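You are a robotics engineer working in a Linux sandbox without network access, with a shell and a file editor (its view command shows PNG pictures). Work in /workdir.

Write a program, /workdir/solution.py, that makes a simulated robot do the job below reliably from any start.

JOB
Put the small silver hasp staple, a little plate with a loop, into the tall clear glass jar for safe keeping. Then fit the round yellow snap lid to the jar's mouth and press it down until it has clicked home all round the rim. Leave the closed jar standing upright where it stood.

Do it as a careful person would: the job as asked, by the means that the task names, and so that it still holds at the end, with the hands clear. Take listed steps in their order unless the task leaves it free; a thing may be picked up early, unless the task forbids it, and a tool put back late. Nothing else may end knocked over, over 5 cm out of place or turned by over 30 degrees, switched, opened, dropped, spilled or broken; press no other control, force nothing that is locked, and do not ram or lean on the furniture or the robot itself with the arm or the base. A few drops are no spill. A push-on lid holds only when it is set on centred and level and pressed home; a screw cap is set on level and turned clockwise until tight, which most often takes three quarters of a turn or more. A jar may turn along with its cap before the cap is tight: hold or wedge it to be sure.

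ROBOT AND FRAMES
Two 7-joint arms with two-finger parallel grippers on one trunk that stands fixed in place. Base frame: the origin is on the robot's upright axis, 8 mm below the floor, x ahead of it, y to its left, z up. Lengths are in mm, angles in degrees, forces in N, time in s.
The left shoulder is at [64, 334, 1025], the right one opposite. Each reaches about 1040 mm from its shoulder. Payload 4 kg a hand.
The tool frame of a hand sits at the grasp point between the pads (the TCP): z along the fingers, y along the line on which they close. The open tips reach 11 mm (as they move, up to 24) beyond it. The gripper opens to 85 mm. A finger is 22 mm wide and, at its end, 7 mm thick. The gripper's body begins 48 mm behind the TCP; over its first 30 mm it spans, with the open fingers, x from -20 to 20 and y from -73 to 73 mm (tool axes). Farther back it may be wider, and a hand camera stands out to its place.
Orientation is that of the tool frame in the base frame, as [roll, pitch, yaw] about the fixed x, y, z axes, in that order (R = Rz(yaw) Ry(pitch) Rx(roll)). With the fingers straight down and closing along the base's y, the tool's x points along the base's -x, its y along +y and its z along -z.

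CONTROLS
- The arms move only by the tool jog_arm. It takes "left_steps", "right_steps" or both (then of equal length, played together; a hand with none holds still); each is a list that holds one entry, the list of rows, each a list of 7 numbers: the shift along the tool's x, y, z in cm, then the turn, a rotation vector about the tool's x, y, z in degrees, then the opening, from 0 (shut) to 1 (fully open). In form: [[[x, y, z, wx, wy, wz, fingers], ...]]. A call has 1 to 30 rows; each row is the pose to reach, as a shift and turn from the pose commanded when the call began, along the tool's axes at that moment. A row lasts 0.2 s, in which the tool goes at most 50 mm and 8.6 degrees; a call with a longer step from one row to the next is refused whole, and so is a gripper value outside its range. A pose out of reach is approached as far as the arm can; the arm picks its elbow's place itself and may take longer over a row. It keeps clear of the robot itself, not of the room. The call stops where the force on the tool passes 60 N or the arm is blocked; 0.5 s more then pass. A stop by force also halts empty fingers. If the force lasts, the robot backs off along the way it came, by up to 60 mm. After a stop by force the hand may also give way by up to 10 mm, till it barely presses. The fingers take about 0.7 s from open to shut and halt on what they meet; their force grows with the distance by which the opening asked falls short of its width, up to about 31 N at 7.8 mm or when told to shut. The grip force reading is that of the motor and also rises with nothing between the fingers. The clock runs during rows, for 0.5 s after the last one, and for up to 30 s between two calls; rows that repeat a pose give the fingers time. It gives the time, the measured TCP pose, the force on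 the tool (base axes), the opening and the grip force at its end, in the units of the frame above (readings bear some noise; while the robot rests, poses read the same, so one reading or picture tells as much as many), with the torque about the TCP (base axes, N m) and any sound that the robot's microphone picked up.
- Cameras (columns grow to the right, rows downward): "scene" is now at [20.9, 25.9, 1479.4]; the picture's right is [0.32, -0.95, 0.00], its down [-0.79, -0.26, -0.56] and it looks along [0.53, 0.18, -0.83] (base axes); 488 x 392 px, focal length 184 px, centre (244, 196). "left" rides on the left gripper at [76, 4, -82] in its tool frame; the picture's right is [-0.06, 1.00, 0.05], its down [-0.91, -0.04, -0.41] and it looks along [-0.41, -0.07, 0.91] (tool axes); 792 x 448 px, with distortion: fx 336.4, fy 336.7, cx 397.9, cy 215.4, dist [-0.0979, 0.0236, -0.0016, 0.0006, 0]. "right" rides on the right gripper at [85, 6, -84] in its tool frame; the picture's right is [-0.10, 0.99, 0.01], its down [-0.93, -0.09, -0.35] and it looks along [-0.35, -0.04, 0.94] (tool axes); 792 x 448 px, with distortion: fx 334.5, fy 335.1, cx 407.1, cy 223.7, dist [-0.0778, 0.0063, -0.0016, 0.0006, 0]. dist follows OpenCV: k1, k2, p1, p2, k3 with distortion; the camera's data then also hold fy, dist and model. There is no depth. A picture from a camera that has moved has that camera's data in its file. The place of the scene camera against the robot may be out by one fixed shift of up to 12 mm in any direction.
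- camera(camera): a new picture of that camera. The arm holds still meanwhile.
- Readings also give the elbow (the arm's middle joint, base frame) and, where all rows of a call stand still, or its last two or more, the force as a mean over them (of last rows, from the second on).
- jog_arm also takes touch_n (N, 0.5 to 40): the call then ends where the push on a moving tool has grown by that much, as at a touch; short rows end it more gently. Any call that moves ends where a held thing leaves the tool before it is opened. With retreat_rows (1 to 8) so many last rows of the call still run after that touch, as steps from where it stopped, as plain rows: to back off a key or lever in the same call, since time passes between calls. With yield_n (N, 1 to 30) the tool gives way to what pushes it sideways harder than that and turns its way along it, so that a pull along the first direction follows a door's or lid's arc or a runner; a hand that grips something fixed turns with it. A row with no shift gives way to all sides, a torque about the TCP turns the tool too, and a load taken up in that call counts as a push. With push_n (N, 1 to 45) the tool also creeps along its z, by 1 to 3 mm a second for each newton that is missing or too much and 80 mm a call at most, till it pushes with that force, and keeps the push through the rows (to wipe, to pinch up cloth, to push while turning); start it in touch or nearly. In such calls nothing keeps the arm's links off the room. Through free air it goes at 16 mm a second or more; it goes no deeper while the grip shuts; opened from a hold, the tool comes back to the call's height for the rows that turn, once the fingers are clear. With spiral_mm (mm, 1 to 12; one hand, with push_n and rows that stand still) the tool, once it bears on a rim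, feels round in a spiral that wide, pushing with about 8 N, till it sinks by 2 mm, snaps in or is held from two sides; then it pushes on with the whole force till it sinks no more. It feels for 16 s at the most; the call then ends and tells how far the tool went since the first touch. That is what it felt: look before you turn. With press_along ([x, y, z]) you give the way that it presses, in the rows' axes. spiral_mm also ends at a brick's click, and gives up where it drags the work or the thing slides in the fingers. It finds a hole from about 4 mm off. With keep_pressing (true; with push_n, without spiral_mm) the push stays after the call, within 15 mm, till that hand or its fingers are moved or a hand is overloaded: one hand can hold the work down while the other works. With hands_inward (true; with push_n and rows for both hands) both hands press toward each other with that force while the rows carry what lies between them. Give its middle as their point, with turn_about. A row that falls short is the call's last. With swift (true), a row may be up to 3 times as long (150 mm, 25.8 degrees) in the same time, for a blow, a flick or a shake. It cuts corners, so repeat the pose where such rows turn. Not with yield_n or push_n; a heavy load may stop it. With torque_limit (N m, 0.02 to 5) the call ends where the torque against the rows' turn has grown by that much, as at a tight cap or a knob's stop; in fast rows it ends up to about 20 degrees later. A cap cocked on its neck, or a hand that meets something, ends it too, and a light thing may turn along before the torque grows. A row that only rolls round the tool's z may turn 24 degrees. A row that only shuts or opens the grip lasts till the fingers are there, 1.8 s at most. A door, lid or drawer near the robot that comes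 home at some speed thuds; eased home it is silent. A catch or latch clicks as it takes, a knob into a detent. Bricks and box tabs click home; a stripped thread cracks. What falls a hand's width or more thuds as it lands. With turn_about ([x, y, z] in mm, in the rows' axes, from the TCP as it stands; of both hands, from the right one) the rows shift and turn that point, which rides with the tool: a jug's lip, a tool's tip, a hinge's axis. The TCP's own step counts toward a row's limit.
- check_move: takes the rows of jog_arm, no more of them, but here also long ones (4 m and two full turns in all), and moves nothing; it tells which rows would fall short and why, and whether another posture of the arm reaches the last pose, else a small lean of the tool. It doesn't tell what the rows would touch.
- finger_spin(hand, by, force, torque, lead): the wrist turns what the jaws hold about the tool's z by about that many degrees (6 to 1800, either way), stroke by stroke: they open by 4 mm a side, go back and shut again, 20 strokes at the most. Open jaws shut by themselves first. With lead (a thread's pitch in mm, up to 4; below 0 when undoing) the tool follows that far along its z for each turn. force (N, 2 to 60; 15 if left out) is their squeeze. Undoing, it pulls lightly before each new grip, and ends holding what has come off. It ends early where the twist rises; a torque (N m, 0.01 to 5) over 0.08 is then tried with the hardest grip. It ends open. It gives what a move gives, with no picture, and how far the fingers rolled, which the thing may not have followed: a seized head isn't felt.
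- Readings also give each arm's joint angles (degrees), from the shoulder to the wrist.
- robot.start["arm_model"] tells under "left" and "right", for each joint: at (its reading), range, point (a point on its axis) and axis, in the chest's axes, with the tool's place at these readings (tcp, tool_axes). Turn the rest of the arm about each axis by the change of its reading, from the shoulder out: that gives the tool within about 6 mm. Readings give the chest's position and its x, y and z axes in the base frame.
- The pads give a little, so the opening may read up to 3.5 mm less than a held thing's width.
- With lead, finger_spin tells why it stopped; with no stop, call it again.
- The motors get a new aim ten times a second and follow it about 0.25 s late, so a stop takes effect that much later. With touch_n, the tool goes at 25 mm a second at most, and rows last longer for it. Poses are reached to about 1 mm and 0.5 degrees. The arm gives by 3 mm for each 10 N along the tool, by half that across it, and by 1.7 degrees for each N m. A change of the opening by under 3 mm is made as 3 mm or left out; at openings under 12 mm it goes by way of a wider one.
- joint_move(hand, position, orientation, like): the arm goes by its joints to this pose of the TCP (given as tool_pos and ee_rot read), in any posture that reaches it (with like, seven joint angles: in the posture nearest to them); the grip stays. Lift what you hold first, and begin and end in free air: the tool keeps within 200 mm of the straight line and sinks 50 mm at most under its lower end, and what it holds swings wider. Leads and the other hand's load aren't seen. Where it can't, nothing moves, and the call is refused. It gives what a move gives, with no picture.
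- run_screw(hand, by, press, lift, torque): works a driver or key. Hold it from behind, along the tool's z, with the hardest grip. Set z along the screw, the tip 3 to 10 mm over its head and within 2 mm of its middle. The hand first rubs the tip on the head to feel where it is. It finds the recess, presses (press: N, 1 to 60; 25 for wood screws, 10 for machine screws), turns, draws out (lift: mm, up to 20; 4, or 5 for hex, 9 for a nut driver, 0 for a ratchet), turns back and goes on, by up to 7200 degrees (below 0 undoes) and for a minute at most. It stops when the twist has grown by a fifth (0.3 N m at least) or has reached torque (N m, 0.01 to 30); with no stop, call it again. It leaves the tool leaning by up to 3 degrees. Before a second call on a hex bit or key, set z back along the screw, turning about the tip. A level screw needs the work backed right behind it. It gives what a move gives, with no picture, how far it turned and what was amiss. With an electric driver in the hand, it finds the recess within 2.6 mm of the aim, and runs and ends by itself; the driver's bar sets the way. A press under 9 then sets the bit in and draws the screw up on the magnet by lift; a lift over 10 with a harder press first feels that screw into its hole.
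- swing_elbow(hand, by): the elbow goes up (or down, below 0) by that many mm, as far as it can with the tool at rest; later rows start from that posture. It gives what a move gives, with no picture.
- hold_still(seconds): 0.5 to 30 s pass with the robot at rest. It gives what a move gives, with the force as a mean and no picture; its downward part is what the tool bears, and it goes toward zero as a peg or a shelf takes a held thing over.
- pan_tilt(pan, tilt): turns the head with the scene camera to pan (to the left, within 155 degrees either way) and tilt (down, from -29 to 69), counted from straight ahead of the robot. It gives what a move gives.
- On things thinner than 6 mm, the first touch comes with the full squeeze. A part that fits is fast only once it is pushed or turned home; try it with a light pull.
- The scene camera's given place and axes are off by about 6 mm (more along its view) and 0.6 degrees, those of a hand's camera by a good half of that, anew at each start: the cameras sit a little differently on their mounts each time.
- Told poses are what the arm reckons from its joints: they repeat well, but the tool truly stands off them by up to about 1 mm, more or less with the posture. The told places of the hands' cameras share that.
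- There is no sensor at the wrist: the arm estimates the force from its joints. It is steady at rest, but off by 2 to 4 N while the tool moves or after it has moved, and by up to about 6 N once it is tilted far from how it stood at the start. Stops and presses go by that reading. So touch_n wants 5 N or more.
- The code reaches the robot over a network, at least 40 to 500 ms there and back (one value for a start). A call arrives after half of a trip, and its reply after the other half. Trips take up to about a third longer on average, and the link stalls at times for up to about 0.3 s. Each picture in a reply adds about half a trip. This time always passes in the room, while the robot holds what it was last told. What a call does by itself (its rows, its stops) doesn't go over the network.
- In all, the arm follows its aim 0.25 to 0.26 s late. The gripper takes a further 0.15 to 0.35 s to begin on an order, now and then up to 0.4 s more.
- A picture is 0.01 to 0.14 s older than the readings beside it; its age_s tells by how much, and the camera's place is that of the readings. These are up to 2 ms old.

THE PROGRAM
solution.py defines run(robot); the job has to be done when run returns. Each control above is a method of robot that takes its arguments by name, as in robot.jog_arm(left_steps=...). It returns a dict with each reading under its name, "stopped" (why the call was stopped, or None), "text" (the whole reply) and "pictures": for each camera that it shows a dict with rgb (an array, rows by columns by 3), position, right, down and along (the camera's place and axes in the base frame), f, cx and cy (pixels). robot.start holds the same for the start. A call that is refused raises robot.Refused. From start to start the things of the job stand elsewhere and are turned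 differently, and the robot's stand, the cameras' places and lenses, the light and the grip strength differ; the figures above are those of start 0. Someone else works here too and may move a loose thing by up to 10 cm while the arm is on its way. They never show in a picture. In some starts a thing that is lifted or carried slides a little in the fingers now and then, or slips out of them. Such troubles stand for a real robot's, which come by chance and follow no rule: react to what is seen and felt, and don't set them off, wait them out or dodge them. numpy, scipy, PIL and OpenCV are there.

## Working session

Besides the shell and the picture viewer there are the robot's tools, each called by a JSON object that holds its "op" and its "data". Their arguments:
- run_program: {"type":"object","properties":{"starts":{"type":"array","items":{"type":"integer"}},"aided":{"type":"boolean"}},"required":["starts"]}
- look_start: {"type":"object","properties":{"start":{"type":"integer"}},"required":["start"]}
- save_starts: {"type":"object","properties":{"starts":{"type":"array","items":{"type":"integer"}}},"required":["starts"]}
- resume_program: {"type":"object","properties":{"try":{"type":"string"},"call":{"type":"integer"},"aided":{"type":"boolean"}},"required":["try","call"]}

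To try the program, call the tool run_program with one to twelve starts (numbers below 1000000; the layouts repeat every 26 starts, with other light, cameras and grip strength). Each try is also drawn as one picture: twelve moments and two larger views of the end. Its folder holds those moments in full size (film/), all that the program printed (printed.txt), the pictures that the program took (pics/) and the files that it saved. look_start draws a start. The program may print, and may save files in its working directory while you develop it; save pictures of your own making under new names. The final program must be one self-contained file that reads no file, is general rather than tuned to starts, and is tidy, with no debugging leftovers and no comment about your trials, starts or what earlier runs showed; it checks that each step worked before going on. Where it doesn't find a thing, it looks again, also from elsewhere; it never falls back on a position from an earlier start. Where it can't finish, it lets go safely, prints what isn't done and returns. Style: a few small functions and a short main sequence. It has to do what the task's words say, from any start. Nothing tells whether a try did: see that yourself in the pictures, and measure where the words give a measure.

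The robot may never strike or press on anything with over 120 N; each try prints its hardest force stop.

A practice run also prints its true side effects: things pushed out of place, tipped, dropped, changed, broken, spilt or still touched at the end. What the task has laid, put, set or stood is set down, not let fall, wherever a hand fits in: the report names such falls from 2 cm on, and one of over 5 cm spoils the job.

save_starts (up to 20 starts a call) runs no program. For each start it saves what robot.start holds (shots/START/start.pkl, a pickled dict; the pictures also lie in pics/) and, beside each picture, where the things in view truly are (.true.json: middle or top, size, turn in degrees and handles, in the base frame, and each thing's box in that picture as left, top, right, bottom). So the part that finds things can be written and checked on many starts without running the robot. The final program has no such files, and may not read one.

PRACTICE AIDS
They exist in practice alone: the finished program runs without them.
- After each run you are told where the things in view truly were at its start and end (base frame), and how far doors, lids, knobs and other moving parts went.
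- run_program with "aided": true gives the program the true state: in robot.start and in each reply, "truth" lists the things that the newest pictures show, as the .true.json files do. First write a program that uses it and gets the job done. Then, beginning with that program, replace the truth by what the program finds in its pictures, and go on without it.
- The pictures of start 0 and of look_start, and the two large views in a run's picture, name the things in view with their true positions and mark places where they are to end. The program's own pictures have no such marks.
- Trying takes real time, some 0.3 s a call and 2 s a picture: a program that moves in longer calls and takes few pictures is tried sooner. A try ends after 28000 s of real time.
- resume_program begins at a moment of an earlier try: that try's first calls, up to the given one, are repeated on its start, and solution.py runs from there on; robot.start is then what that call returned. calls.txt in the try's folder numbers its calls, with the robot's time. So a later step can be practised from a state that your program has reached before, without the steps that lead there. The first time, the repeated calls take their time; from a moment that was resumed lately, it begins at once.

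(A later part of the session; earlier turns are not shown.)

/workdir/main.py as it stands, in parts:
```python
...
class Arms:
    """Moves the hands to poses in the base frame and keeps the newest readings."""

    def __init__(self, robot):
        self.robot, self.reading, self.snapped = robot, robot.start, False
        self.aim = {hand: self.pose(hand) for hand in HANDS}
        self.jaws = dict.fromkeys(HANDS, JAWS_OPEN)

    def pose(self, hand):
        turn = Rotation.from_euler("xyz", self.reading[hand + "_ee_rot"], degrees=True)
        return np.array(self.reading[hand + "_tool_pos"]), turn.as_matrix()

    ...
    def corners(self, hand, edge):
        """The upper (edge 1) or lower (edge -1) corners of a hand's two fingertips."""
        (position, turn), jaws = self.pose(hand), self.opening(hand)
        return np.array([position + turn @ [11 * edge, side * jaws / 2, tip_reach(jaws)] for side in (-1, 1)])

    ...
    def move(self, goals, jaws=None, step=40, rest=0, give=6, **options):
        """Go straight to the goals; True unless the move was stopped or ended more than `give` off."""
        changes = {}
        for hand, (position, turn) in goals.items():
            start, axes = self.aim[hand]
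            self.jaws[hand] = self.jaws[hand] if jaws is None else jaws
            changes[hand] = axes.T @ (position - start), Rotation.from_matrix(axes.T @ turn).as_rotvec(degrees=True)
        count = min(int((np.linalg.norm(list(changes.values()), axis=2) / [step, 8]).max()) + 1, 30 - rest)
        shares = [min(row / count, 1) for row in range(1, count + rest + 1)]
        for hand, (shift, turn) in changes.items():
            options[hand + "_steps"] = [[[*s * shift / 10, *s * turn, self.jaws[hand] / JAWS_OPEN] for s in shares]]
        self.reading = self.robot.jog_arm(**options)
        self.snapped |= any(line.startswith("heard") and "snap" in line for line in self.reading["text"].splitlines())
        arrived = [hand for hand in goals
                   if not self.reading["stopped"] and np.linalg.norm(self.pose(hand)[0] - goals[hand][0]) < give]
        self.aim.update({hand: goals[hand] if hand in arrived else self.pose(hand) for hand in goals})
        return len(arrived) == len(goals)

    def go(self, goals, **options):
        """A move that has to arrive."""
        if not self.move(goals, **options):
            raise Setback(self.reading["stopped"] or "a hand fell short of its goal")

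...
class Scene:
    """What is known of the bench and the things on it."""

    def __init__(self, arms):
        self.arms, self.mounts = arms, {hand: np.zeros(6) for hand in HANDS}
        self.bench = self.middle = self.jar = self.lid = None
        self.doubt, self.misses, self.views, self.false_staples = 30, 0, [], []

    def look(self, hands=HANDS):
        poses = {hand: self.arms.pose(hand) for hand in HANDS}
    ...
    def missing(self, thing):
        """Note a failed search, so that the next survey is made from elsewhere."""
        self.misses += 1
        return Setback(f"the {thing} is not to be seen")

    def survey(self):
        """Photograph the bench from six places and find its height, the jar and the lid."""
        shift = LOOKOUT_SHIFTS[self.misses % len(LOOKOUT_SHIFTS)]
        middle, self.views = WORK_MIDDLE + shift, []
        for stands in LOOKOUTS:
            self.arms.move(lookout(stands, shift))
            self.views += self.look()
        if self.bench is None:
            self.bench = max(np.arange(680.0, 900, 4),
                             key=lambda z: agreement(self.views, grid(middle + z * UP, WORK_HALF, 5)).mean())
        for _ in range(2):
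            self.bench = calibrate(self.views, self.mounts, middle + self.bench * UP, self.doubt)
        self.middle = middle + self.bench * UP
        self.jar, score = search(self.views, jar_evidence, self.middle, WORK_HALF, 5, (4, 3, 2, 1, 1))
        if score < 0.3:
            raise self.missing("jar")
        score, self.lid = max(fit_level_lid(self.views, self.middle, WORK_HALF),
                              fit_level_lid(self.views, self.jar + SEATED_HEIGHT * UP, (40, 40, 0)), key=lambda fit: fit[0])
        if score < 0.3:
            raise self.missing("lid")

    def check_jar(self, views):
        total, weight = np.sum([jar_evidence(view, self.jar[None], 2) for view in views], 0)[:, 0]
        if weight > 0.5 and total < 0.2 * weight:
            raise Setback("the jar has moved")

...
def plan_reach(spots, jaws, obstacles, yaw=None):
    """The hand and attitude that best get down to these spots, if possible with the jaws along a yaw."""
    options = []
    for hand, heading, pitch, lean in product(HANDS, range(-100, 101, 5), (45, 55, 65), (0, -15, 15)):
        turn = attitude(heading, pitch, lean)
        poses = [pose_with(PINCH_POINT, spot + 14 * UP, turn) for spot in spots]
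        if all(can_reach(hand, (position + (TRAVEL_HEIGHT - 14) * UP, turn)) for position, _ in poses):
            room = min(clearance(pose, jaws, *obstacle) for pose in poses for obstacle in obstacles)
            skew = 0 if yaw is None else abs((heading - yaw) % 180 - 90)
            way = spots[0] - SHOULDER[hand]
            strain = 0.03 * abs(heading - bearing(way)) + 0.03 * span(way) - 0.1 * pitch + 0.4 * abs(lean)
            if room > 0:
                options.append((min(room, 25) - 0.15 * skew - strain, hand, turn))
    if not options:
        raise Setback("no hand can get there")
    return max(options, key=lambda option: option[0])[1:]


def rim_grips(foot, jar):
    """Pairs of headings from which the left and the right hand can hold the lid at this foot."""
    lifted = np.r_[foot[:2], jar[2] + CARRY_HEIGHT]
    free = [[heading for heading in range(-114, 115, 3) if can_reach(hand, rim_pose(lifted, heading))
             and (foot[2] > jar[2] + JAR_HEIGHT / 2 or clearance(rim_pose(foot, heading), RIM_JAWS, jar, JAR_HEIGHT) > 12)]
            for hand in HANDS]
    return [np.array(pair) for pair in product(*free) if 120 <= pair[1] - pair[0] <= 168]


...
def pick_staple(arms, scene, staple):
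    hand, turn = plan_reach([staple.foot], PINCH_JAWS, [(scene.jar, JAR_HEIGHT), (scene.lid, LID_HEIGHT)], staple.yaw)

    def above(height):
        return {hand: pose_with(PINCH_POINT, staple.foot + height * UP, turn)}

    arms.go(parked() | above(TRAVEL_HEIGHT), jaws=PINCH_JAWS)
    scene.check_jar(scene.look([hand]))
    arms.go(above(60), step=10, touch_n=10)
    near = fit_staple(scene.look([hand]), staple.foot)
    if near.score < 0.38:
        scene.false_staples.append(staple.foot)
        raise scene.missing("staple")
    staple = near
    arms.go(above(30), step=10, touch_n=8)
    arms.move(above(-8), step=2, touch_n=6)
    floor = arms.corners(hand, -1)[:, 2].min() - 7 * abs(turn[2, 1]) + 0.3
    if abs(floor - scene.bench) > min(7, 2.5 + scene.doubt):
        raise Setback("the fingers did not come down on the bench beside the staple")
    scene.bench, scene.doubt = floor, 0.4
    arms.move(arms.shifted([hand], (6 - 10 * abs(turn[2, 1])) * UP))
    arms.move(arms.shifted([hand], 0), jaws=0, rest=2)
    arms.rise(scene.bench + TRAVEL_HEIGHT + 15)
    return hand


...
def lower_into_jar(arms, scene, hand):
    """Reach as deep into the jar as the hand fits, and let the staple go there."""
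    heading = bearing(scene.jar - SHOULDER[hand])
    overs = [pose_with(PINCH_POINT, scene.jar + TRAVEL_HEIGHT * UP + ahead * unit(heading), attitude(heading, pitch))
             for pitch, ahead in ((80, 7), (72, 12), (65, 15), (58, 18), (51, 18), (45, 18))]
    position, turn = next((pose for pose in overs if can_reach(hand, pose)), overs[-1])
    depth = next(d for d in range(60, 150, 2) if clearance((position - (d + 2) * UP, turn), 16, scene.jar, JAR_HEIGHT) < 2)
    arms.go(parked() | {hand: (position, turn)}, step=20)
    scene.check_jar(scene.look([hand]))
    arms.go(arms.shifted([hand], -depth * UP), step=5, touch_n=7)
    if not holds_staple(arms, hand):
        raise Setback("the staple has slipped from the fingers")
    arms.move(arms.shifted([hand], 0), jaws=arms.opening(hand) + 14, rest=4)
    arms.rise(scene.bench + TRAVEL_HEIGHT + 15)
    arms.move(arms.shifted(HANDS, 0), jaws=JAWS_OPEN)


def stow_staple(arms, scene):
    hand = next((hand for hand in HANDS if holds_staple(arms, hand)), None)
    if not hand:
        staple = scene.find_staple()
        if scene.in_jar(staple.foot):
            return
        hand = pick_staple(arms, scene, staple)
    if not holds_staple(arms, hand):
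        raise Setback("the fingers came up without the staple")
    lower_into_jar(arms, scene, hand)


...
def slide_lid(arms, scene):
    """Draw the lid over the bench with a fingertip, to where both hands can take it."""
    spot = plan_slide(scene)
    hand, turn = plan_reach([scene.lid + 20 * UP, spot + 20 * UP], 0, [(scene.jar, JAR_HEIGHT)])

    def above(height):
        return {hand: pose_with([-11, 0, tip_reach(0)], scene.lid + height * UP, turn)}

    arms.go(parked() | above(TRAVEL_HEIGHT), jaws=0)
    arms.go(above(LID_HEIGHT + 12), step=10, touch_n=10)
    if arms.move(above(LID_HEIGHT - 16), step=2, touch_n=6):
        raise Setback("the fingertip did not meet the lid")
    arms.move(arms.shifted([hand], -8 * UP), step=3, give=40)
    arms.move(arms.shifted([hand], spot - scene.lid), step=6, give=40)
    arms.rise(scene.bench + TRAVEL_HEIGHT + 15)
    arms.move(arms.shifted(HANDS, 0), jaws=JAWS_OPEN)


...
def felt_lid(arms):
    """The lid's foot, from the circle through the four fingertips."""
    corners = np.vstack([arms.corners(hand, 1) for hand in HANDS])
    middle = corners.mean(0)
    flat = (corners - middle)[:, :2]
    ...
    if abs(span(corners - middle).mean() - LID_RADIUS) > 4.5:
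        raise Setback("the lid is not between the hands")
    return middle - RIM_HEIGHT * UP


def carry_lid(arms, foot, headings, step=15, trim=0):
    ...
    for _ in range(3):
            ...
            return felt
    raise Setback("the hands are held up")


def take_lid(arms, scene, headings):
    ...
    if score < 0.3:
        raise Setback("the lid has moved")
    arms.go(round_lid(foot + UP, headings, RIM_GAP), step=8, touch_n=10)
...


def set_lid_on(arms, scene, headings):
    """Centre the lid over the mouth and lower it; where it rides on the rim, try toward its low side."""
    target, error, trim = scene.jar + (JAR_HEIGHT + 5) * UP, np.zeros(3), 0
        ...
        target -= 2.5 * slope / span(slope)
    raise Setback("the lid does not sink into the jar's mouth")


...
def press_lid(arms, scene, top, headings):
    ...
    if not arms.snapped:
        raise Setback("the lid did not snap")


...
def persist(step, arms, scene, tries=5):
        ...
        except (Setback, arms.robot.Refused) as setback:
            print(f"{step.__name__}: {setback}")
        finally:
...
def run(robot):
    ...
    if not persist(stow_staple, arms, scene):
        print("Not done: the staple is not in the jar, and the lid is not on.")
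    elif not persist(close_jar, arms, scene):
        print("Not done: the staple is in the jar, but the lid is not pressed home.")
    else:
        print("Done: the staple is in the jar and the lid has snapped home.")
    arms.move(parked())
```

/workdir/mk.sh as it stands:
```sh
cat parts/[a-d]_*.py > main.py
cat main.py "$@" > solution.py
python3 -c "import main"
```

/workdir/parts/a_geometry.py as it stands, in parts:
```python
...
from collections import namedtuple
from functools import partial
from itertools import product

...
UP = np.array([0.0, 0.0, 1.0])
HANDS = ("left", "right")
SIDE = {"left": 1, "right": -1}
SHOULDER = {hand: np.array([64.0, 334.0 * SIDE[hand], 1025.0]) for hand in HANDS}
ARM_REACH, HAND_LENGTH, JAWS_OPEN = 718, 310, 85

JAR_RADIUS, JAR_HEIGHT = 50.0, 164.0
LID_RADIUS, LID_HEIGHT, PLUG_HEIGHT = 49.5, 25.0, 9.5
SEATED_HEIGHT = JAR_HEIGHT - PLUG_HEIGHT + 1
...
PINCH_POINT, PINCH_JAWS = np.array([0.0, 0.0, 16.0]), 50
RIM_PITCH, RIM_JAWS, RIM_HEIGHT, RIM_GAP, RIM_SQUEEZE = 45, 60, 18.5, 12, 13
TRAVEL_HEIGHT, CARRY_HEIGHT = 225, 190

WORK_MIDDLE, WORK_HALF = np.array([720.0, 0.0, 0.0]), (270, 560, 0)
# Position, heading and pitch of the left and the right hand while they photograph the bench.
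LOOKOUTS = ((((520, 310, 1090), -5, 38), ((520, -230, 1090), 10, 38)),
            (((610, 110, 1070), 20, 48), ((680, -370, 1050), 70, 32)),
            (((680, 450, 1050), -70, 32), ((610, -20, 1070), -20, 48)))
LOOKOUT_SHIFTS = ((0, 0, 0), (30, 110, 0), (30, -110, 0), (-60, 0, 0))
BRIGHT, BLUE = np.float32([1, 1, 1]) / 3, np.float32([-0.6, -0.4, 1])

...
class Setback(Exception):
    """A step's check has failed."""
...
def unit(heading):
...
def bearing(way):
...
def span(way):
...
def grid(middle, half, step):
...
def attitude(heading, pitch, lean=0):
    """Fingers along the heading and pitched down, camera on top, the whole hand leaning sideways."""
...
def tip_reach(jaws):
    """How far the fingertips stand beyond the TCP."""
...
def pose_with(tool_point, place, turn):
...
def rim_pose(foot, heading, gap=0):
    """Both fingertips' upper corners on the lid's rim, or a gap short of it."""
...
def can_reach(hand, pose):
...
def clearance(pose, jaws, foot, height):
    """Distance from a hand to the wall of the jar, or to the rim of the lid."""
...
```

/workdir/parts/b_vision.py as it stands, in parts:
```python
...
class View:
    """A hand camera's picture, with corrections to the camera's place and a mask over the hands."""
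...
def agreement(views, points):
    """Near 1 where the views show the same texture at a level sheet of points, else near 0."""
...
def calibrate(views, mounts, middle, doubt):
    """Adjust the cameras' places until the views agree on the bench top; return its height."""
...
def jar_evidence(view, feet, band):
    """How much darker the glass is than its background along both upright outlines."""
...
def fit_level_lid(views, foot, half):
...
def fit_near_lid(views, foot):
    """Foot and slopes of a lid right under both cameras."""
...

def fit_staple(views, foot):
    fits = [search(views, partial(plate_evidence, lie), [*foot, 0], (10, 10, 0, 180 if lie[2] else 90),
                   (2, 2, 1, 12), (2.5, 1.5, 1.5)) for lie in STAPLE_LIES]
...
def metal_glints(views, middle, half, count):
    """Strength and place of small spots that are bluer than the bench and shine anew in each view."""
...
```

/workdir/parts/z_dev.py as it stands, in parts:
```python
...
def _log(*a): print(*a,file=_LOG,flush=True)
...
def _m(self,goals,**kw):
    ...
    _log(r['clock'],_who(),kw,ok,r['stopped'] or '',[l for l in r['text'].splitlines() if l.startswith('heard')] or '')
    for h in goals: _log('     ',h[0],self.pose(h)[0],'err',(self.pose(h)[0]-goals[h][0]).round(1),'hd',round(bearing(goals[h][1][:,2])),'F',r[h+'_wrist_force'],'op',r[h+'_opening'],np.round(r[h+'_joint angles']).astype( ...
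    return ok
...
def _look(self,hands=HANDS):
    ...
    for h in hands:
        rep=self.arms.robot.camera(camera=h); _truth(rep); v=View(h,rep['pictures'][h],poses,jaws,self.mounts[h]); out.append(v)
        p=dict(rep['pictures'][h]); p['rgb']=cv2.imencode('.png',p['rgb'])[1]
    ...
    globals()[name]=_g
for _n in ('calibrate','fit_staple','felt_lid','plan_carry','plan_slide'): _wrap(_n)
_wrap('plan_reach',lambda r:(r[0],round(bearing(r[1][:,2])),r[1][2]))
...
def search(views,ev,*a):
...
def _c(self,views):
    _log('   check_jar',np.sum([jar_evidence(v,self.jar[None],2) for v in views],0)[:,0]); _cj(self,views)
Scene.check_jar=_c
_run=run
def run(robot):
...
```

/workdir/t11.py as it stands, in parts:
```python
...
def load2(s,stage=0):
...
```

View /workdir/tmp/a.png

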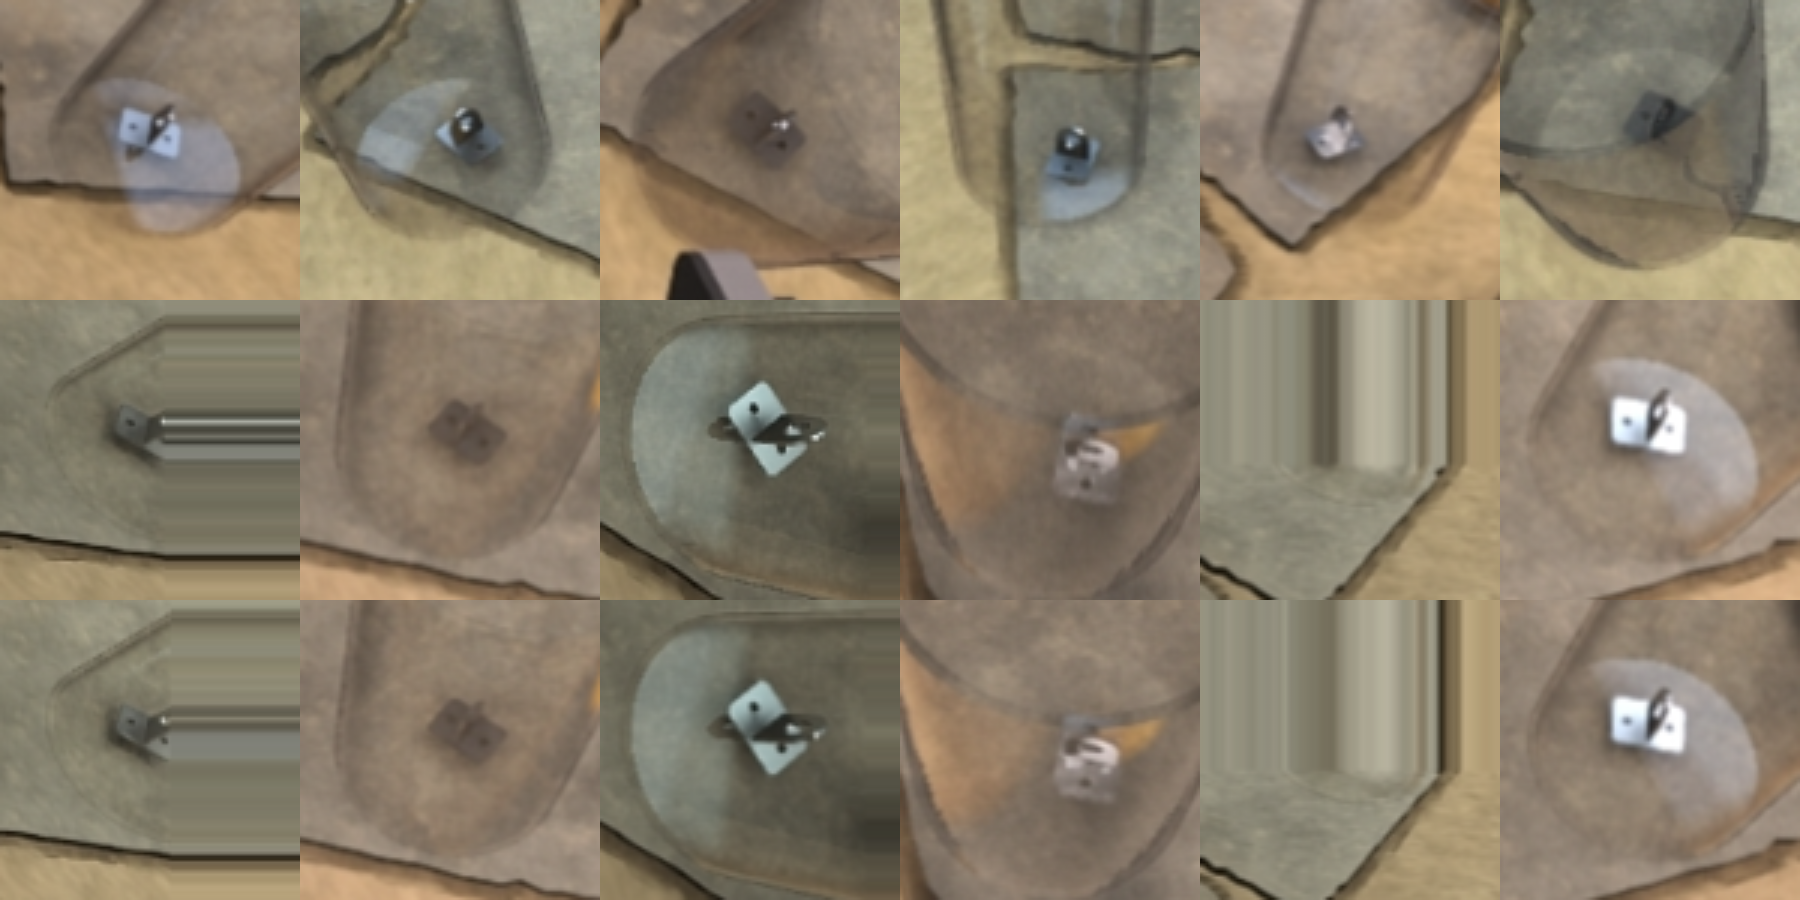

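```bash
cd /workdir && python3 - <<'E'
import re
a=open('parts/a_geometry.py').read()
a=a.replace("JAR_RADIUS, JAR_HEIGHT = 50.0, 164.0","JAR_RADIUS, JAR_HEIGHT, JAR_FLOOR = 50.0, 164.0, 5.0")
a=a.replace("RIM_PITCH, RIM_JAWS, RIM_HEIGHT, RIM_GAP, RIM_SQUEEZE = 45, 60, 18.5, 12, 13\n","RIM_PITCH, RIM_JAWS, RIM_HEIGHT, RIM_GAP, RIM_FORCE = 45, 60, 18.5, 12, 13\nPRESS_PITCH, PRESS_JAWS, PRESS_OFFSET, PRESS_FORCES = 40, 44, 27, (42, 65)\n")
a=a.replace("LOOKOUT_SHIFTS = ((0, 0, 0), (30, 110, 0), (30, -110, 0), (-60, 0, 0))\n","LOOKOUT_SHIFTS = ((0, 0, 0), (20, 70, 0), (20, -90, 0), (-60, 0, 0))\nASIDE = (((670, 470, 1060), -65, 30), ((670, -450, 1060), 65, 30))\n")
a=a.replace("while they photograph the bench.","while they photograph the bench, or wait.")
open('parts/a_geometry.py','w').write(a)
b=open('parts/b_vision.py').read()
b=b.replace("def fit_staple(views, foot):","def fit_staple(views, foot, half=10):").replace("(10, 10, 0, 180 if","(half, half, 0, 180 if")
open('parts/b_vision.py','w').write(b)
E
cat > parts/c_robot.py <<'E'
# ---------------------------------------------------------------- robot and scene

class Arms:
    """Moves the hands to poses in the base frame and keeps the newest readings."""

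    def __init__(self, robot):
        self.robot, self.reading, self.heard = robot, robot.start, ""
        self.aim = {hand: self.pose(hand) for hand in HANDS}
        self.jaws = dict.fromkeys(HANDS, JAWS_OPEN)

    def pose(self, hand):
        turn = Rotation.from_euler("xyz", self.reading[hand + "_ee_rot"], degrees=True)
        return np.array(self.reading[hand + "_tool_pos"]), turn.as_matrix()

    def opening(self, hand):
        return self.reading[hand + "_opening"]

    def force(self, hand):
        return np.array(self.reading[hand + "_wrist_force"])

    def pinches(self, hand):
        return self.jaws[hand] == 0 and self.opening(hand) > 0.3

    def corners(self, hand, edge):
        """The upper (edge 1) or lower (edge -1) corners of a hand's two fingertips."""
        (position, turn), jaws = self.pose(hand), self.opening(hand)
        return np.array([position + turn @ [11 * edge, side * jaws / 2, tip_reach(jaws)] for side in (-1, 1)])

    def unfold(self, goals):
        """Go to the goals by the joints, into postures with the elbows up and outward."""
        for hand, (position, turn) in goals.items():
            angles = Rotation.from_matrix(turn).as_euler("xyz", degrees=True)
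            with suppress(self.robot.Refused):
                self.reading = self.robot.joint_move(hand=hand, position=position.tolist(), orientation=angles.tolist(),
                                                     like=[-25 * SIDE[hand], 45, -45 * SIDE[hand], 80, 0, 60, 0])
                self.aim[hand] = position, turn
        self.move(goals)

    def move(self, goals, jaws=None, step=40, rest=0, give=6, **options):
        """Go straight to the goals; True unless the move was stopped or ended more than `give` off."""
        changes = {}
        for hand, (position, turn) in goals.items():
            start, axes = self.aim[hand]
            self.jaws[hand] = self.jaws[hand] if jaws is None else jaws
            changes[hand] = axes.T @ (position - start), Rotation.from_matrix(axes.T @ turn).as_rotvec(degrees=True)
        count = min(int((np.linalg.norm(list(changes.values()), axis=2) / [step, 8]).max()) + 1, 30 - rest)
        shares = [min(row / count, 1) for row in range(1, count + rest + 1)]
        for hand, (shift, turn) in changes.items():
            options[hand + "_steps"] = [[[*s * shift / 10, *s * turn, self.jaws[hand] / JAWS_OPEN] for s in shares]]
        self.reading = self.robot.jog_arm(**options)
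        self.heard += "".join(line for line in self.reading["text"].splitlines() if line.startswith("heard"))
        arrived = [hand for hand in goals
                   if not self.reading["stopped"] and np.linalg.norm(self.pose(hand)[0] - goals[hand][0]) < give]
        self.aim.update({hand: goals[hand] if hand in arrived else self.pose(hand) for hand in goals})
        return len(arrived) == len(goals)

    def go(self, goals, **options):
        """A move that has to arrive."""
        if not self.move(goals, **options):
            raise Setback(self.reading["stopped"] or "a hand fell short of its goal")

    def shifted(self, hands, by):
        return {hand: (self.aim[hand][0] + by, self.aim[hand][1]) for hand in hands}

    def back_off(self, goals, step):
        """Move out of contact; the robot halts such a move each time a thing leaves a hand."""
        return any(self.move(goals, step=step) for _ in range(3))

    def rise(self, height):
        """Lift both hands straight up to at least this height, and open those that hold nothing."""
        self.back_off({hand: (position + max(height - position[2], 0) * UP, turn)
                       for hand, (position, turn) in self.aim.items()}, 20)
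        empty = [hand for hand in HANDS if self.jaws[hand] < JAWS_OPEN and not self.pinches(hand)]
        if empty:
            self.move(self.shifted(empty, 0), jaws=JAWS_OPEN)


def stance(stands, shift=0):
    return {hand: (np.add(position, shift, dtype=float), attitude(heading, pitch))
            for hand, (position, heading, pitch) in zip(HANDS, stands)}


class Scene:
    """What is known of the bench and the things on it."""

    def __init__(self, arms):
        self.arms, self.mounts = arms, {hand: np.zeros(6) for hand in HANDS}
        self.bench = self.middle = self.jar = self.lid = None
        self.doubt, self.misses, self.views, self.false_staples = 30, 0, [], []

    def look(self, hands=HANDS):
        poses = {hand: self.arms.pose(hand) for hand in HANDS}
        jaws = {hand: self.arms.opening(hand) for hand in HANDS}
        return [View(hand, self.arms.robot.camera(camera=hand)["pictures"][hand], poses, jaws, self.mounts[hand])
                for hand in hands]

    def missing(self, thing):
        """Note a failed search, so that the next survey is made from elsewhere."""
        self.misses += 1
        return Setback(f"the {thing} is not seen where it was sought")

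    def survey(self):
        """Photograph the bench from six places and find its height, the jar and the lid."""
        shift = LOOKOUT_SHIFTS[self.misses % len(LOOKOUT_SHIFTS)]
        middle, self.views = WORK_MIDDLE + shift, []
        for stands in LOOKOUTS:
            self.arms.unfold(stance(stands, shift))
            self.views += self.look()
        if self.bench is None:
            self.bench = max(np.arange(680.0, 900, 4),
                             key=lambda z: agreement(self.views, grid(middle + z * UP, WORK_HALF, 5)).mean())
        for _ in range(2):
            self.bench = calibrate(self.views, self.mounts, middle + self.bench * UP, self.doubt)
        self.middle = middle + self.bench * UP
        self.jar, score = search(self.views, jar_evidence, self.middle, WORK_HALF, 5, (4, 3, 2, 1, 1))
        if score < 0.3:
            raise self.missing("jar")
        on_bench = fit_level_lid(self.views, self.middle, WORK_HALF)
        on_jar = fit_level_lid(self.views, self.jar + SEATED_HEIGHT * UP, (20, 20, 10))
        score, self.lid = on_jar if on_jar[0] > on_bench[0] else on_bench
        if score < 0.3:
            raise self.missing("lid")

    def check_jar(self, views):
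        total, weight = np.sum([jar_evidence(view, self.jar[None], 3) for view in views], 0)[:, 0]
        if weight > 0.4 and total < 0.2 * weight:
            raise Setback("the jar has moved")

    def staple_in_jar(self):
        return fit_staple(self.views, self.jar + JAR_FLOOR * UP, 32).score > 0.33

    def find_staple(self):
        def merit(glint, staple):
            doubts = sum(span(staple.foot - spot) < 15 for spot in self.false_staples)
            return glint * staple.score / (1 + (span(staple.foot - self.jar) / 800) ** 2) / (1 + doubts)

        found = [(glint, fit_staple(self.views, spot)) for glint, spot in metal_glints(self.views, self.middle, WORK_HALF, 6)]
        return max(found, key=lambda pair: merit(*pair))[1]

    def front_edge(self):
        """The direction into the bench, and how far along it the bench begins."""
        points = grid(self.middle, WORK_HALF, 4)
        flat = agreement(self.views, points) - 0.4
        edges = product(unit(np.arange(-30, 31, 2)), range(400, 800, 5))
        return max(edges, key=lambda edge: flat[points @ edge[0] > edge[1]].sum())

    def overhead(self):
        return self.bench + TRAVEL_HEIGHT + 15


# ---------------------------------------------------------------- planning

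def plan_reach(spots, jaws, obstacles, yaw=None):
    """The hand and attitude that best get down to these spots, if possible with the jaws along a yaw."""
    options = []
    for hand, heading, pitch, lean in product(HANDS, range(-100, 101, 5), (45, 55, 65), (0, -15, 15)):
        turn = attitude(heading, pitch, lean)
        poses = [pose_with(PINCH_POINT, spot + 14 * UP, turn) for spot in spots]
        if all(can_reach(hand, (position + (TRAVEL_HEIGHT - 14) * UP, turn)) for position, _ in poses):
            room = min(clearance(pose, jaws, *obstacle) for pose in poses for obstacle in obstacles)
            skew = 0 if yaw is None else abs((heading - yaw) % 180 - 90)
            way = spots[0] - SHOULDER[hand]
            strain = 0.03 * abs(heading - bearing(way)) + 0.03 * span(way) - 0.1 * pitch + 0.4 * abs(lean)
            if room > 0:
                options.append((min(room, 25) - 0.15 * skew - strain, hand, turn))
    if not options:
        raise Setback("no hand can get there")
    return max(options, key=lambda option: option[0])[1:]


def rim_grips(foot, jar):
    """Pairs of headings from which the left and the right hand can hold the lid at this foot."""
    lifted, on_jar = np.r_[foot[:2], jar[2] + CARRY_HEIGHT], span(foot - jar) < JAR_RADIUS
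    free = [[heading for heading in range(-114, 115, 3) if can_reach(hand, rim_pose(lifted, heading))
             and (on_jar or clearance(rim_pose(foot, heading), RIM_JAWS, jar, JAR_HEIGHT) > 12)] for hand in HANDS]
    return [np.array(pair) for pair in product(*free) if 120 <= pair[1] - pair[0] <= 168]


def widest(grips):
    return max(map(np.ptp, grips), default=0)


def plan_carry(scene):
    """Headings for taking the lid and for setting it on: far apart, with little turn in between."""
    ends = rim_grips(scene.lid, scene.jar), rim_grips(scene.jar, scene.jar)
    width = min(map(widest, ends))
    if not width:
        raise Setback("the hands can't reach round the lid")
    pairs = product(*([grip for grip in grips if np.ptp(grip) == width] for grips in ends))
    return min(pairs, key=lambda pair: abs(pair[0][0] - pair[1][0]) + 0.5 * abs(pair[1].mean()))


def plan_slide(scene):
    """A place nearby on the bench to which the lid can slide and where both hands get round it."""
    inward, edge = scene.front_edge()

    def merit(spot):
        passing = span(np.linspace(scene.lid, spot, 20) - scene.jar)
        if spot @ inward < min(edge + 60, scene.lid @ inward - 1) or passing.min() < min(passing[0], 2.4 * JAR_RADIUS):
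            return -np.inf
        return min(widest(rim_grips(spot, scene.jar)), 156) - 0.1 * span(spot - scene.lid)

    return max(grid(scene.lid, (210, 210, 0), 14).reshape(-1, 3), key=merit)


E
cat > parts/d_task.py <<'E'
# ---------------------------------------------------------------- the staple

def pick_staple(arms, scene):
    """Look closely at the staple, feel for the bench beside it and pinch its loop."""
    staple = scene.find_staple()
    hand, turn = plan_reach([staple.foot], PINCH_JAWS, [(scene.jar, JAR_HEIGHT), (scene.lid, LID_HEIGHT)], staple.yaw)
    lean = abs(turn[2, 1])

    def above(height):
        return {hand: pose_with(PINCH_POINT, staple.foot + height * UP, turn)}

    arms.go(stance(ASIDE) | above(TRAVEL_HEIGHT), jaws=PINCH_JAWS)
    scene.check_jar(scene.look())
    arms.go(above(60), step=10, touch_n=10)
    near = fit_staple(scene.look([hand]), staple.foot)
    if near.score < 0.38:
        scene.false_staples.append(staple.foot)
        raise scene.missing("staple")
    staple = near
    arms.go(above(30), step=10, touch_n=8)
    arms.move(above(-8), step=2, touch_n=6)
    floor = arms.corners(hand, -1)[:, 2].min() - 7 * lean + 0.3
    if abs(floor - scene.bench) > min(7, 2.5 + scene.doubt):
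        raise Setback("the fingers did not come down on the bench beside the staple")
    scene.bench, scene.doubt = floor, 0.4
    arms.move(arms.shifted([hand], (6 - 10 * lean) * UP))
    arms.move(arms.shifted([hand], 0), jaws=0, rest=2)
    arms.rise(scene.overhead())
    if not arms.pinches(hand):
        raise Setback("the fingers came up without the staple")


def lower_into_jar(arms, scene, hand):
    """Reach as deep into the jar as the hand fits, and let the staple go there."""
    heading = bearing(scene.jar - SHOULDER[hand])
    overs = [pose_with(PINCH_POINT, scene.jar + TRAVEL_HEIGHT * UP + ahead * unit(heading), attitude(heading, pitch))
             for pitch, ahead in ((80, 7), (72, 12), (65, 15), (58, 18), (51, 18), (45, 18))]
    position, turn = next((pose for pose in overs if can_reach(hand, pose)), overs[-1])
    depth = next(d for d in count(60) if clearance((position - d * UP, turn), 16, scene.jar, JAR_HEIGHT) < 3)
    arms.go(stance(ASIDE) | {hand: (position, turn)}, step=20)
    scene.check_jar(scene.look())
    arms.go(arms.shifted([hand], -depth * UP), step=5, touch_n=7)
    scene.check_jar(scene.look())
    if not arms.pinches(hand):
        raise Setback("the staple has slipped from the fingers")
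    arms.heard = ""
    arms.move(arms.shifted([hand], 0), jaws=arms.opening(hand) + 14, rest=4)
    if "thud" not in arms.heard:
        raise Setback("the staple was not heard to land")


def stow_staple(arms, scene):
    if not any(map(arms.pinches, HANDS)):
        if scene.doubt < 1 and scene.staple_in_jar():
            return
        pick_staple(arms, scene)
    lower_into_jar(arms, scene, next(filter(arms.pinches, HANDS)))


# ---------------------------------------------------------------- the lid

def round_lid(foot, headings, gap):
    return {hand: rim_pose(foot, heading, gap) for hand, heading in zip(HANDS, headings)}


class LidHold:
    """The lid squeezed between the four fingertips of both hands."""

    def __init__(self, arms, headings):
        self.arms, self.headings, self.squeeze, self.trim = arms, headings, 8.0, 0.0
        self.idle = self.pressure()

    def across(self):
        return unit(self.headings.mean() + 90)

    def pressure(self):
        return (self.arms.force("left") - self.arms.force("right")) @ self.across() / 2

    def feel(self):
        """The lid's foot, from the circle through the fingertips; also evens out the next move's hold."""
        corners = np.vstack([self.arms.corners(hand, 1) for hand in HANDS])
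        middle = corners.mean(0)
        flat = (corners - middle)[:, :2]
        middle[:2] += np.linalg.lstsq(np.c_[2 * flat, np.ones(4)], (flat ** 2).sum(1), rcond=None)[0][:2]
        if abs(span(corners - middle).mean() - LID_RADIUS) > 4.5:
            raise Setback("the lid is not between the hands")
        lacking = RIM_FORCE - (self.pressure() - self.idle)
        if abs(lacking) > 1.5:
            self.squeeze = np.clip(self.squeeze + 0.6 * lacking, 7, 20)
        self.trim += 0.35 * (corners[2:, 2].mean() - corners[:2, 2].mean())
        return middle - RIM_HEIGHT * UP

    def move(self, foot, step):
        for _ in range(3):
            inward = self.trim * UP - self.squeeze * self.across()
            goals = {hand: rim_pose(foot + SIDE[hand] * inward, heading) for hand, heading in zip(HANDS, self.headings)}
            arrived = self.arms.move(goals, step=step, rest=2, give=40)
            felt = self.feel()
            if arrived:
                return felt
        raise Setback("the hands are held up")

    def carry(self, start, end, headings, height):
        """Lift the lid from one foot to a height and bring it over another."""
        way = np.linspace(np.r_[start[:2], height], np.r_[end[:2], height], 3)
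        for foot, self.headings in zip(way, np.linspace(self.headings, headings, 3)):
            self.move(foot, 15)

    def centre(self, foot):
        """Bring the lid exactly to a foot; return where the hands have to aim for that."""
        aim = foot
        for _ in range(5):
            miss = foot - self.move(aim, 5)
            if span(miss) < 0.4:
                break
            aim = aim + miss
        return aim

    def release(self):
        self.arms.back_off({hand: (self.arms.pose(hand)[0] - RIM_GAP * unit(heading), attitude(heading, RIM_PITCH))
                            for hand, heading in zip(HANDS, self.headings)}, 4)


def slide_lid(arms, scene):
    """Draw the lid over the bench with a fingertip, to where both hands can take it."""
    spot = plan_slide(scene)
    hand, turn = plan_reach([scene.lid + 20 * UP, spot + 20 * UP], 0, [(scene.jar, JAR_HEIGHT)])

    def above(height):
        return {hand: pose_with([-11, 0, tip_reach(0)], scene.lid + height * UP, turn)}

    arms.go(stance(ASIDE) | above(TRAVEL_HEIGHT), jaws=0)
    arms.go(above(LID_HEIGHT + 10), step=10, touch_n=10)
    if arms.move(above(LID_HEIGHT - 16), step=2, touch_n=6):
        raise Setback("the fingertip did not meet the lid")
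    arms.move(arms.shifted([hand], -8 * UP), step=3, give=40)
    arms.move(arms.shifted([hand], spot - scene.lid), step=6, give=40)
    arms.rise(scene.overhead())


def reach_round_lid(arms, scene, headings):
    """Bring the fingertips down beside the lid's rim, looking on the way; return the lid's foot."""
    arms.go(round_lid(np.r_[scene.lid[:2], scene.bench + CARRY_HEIGHT + 15], headings, RIM_GAP), jaws=RIM_JAWS)
    views = scene.look()
    scene.check_jar(views)
    score, foot = fit_level_lid(views, scene.lid, (10, 10, 0))
    if score < 0.3:
        raise Setback("the lid has moved")
    arms.go(round_lid(foot + UP, headings, RIM_GAP), step=8, touch_n=10)
    foot = fit_near_lid(scene.look(), foot)[0]
    foot[2] = max(foot[2], scene.bench)
    arms.move(round_lid(foot, headings, 1), step=4, rest=2)
    return foot


def set_lid_on(hold, scene):
    """Centre the lid over the mouth and lower it; where it rides on the rim, try toward its low side."""
    seat, slid = scene.jar + SEATED_HEIGHT * UP, 0
    for _ in range(5):
        felt = hold.move(hold.centre(seat + (15 - slid) * UP) - 20 * UP, 2)
        foot, slope = fit_near_lid(scene.look(), felt)
        if foot[2] < seat[2] - 3:
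            raise Setback("the jar does not bear the lid")
        if foot[2] < seat[2] + 2 and span(slope) < 0.05:
            return foot
        seat, slid = seat - 2.5 * slope / max(span(slope), 0.02), foot[2] - felt[2]
    raise Setback("the lid does not sink into the jar's mouth")


def fit_lid(arms, scene, first, last):
    """Take the lid and set it on the jar, or else back where it lay; return its foot."""
    start, height = reach_round_lid(arms, scene, first), scene.bench + CARRY_HEIGHT
    hold = LidHold(arms, first)
    try:
        for lift in (0, 0, 20):
            hold.move(start + lift * UP, 4)
        hold.carry(start, scene.jar, last, height)
        return set_lid_on(hold, scene)
    except Setback:
        hold.carry(hold.feel(), start, first, height)
        hold.move(start, 8)
        raise
    finally:
        hold.release()


def press_lid(arms, foot, headings):
    """Press with four fingertips spaced round the lid, harder and harder until it has snapped."""
    tips = np.array([-11, 0, tip_reach(PRESS_JAWS)])
    spots = {hand: foot + LID_HEIGHT * UP + SIDE[hand] * PRESS_OFFSET * unit(headings.mean() + 90) for hand in HANDS}

    def above(height):
        return {hand: pose_with(tips, spots[hand] + height * UP, attitude(heading, PRESS_PITCH))
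                for hand, heading in zip(HANDS, headings)}

    def load():
        return sum(arms.force(hand)[2] for hand in HANDS)

    arms.go(arms.shifted(HANDS, 40 * UP), step=10)
    arms.go(above(18), jaws=PRESS_JAWS, step=15)
    arms.go(above(5), step=4, rest=2)
    idle = load()
    for _ in range(12):
        drift = {hand: (arms.corners(hand, -1).mean(0) - spots[hand]) * [1, 1, 0] for hand in HANDS}
        arms.move({hand: (position - 6 * UP - drift[hand], turn) for hand, (position, turn) in arms.aim.items()},
                  step=3, rest=2, give=80)
        if load() - idle > PRESS_FORCES["snap" not in arms.heard]:
            break
    arms.back_off(above(18), 4)
    if "snap" not in arms.heard:
        raise Setback("the lid did not snap")


def close_jar(arms, scene):
    if "snap" not in arms.heard:
        if span(scene.lid - scene.jar) > JAR_RADIUS and widest(rim_grips(scene.lid, scene.jar)) < 138:
            slide_lid(arms, scene)
            scene.survey()
        first, last = plan_carry(scene)
        press_lid(arms, fit_lid(arms, scene, first, last), last)


# ---------------------------------------------------------------- the job

def persist(step, arms, scene, tries=6):
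    """Survey the bench and try the step, anew after each setback; True once it has worked."""
    for _ in range(tries):
        try:
            scene.survey()
            step(arms, scene)
            return True
        except (Setback, arms.robot.Refused) as setback:
            print(f"{step.__name__}: {setback}")
        finally:
            arms.rise(scene.overhead())
    return False


def run(robot):
    arms = Arms(robot)
    scene = Scene(arms)
    if not persist(stow_staple, arms, scene):
        print("Not done: the staple is not in the jar, and the lid is not on.")
    elif not persist(close_jar, arms, scene):
        print("Not done: the staple is in the jar, but the lid is not pressed home.")
    else:
        print("Done: the staple is in the jar and the lid has snapped home.")
        print(fit_near_lid(scene.look(), scene.jar + SEATED_HEIGHT * UP), scene.jar)
        scene.survey()
    arms.move(stance(ASIDE))
E
sed -i 's/^from functools import partial/from contextlib import suppress\nfrom functools import partial/; s/^from itertools import product/from itertools import count, product/' parts/a_geometry.py
python3 - <<'E'
d=open('/workdir/parts/z_dev.py').read()
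d=d.replace("'felt_lid',","").replace("self.jar[None],2)","self.jar[None],3)")
d=d.replace("_run=run","""_feel=LidHold.feel
def _f(self):
    r=_feel(self); _log('   felt',r,'squeeze',round(self.squeeze,1),'pressure',round(self.pressure()-self.idle,1),'idle',round(self.idle,1),'trim',round(self.trim,1)); return r
LidHold.feel=_f
_run=run""")
open('/workdir/parts/z_dev.py','w').write(d)
E
sh mk.sh parts/z_dev.py; cat parts/a_geometry.py parts/b_vision.py > vis.py; cat > t13.py <<'E'
from t11 import *
for s in range(26):
    V,z,T=load2(s,1); t=time.time(); f=fit_staple(V[:6],T['J']+5*UP,32); print(s,round(f.score,2),round(time.time()-t,1),end='; ')
E
python3 t13.py
```

```text
0 0.13 2.1; 1 0.13 2.0; 2 0.11 2.1; 3 0.13 2.1; 4 0.13 2.0; 5 0.16 2.0; 6 0.15 2.0; 7 0.13 2.0; 8 0.1 2.0; 9 0.13 2.0; 10 0.11 2.1; 11 0.19 2.0; 12 0.09 2.0; 13 0.1 2.0; 14 0.09 2.0; 15 0.12 2.0; 16 0.09 2.0; 17 0.12 2.0; 18 0.08 2.0; 19 0.12 1.9; 20 0.08 1.9; 21 0.11 1.9; 22 0.16 1.9; 23 0.11 2.0; 24 0.11 2.1; 25 0.13 2.1; 
```

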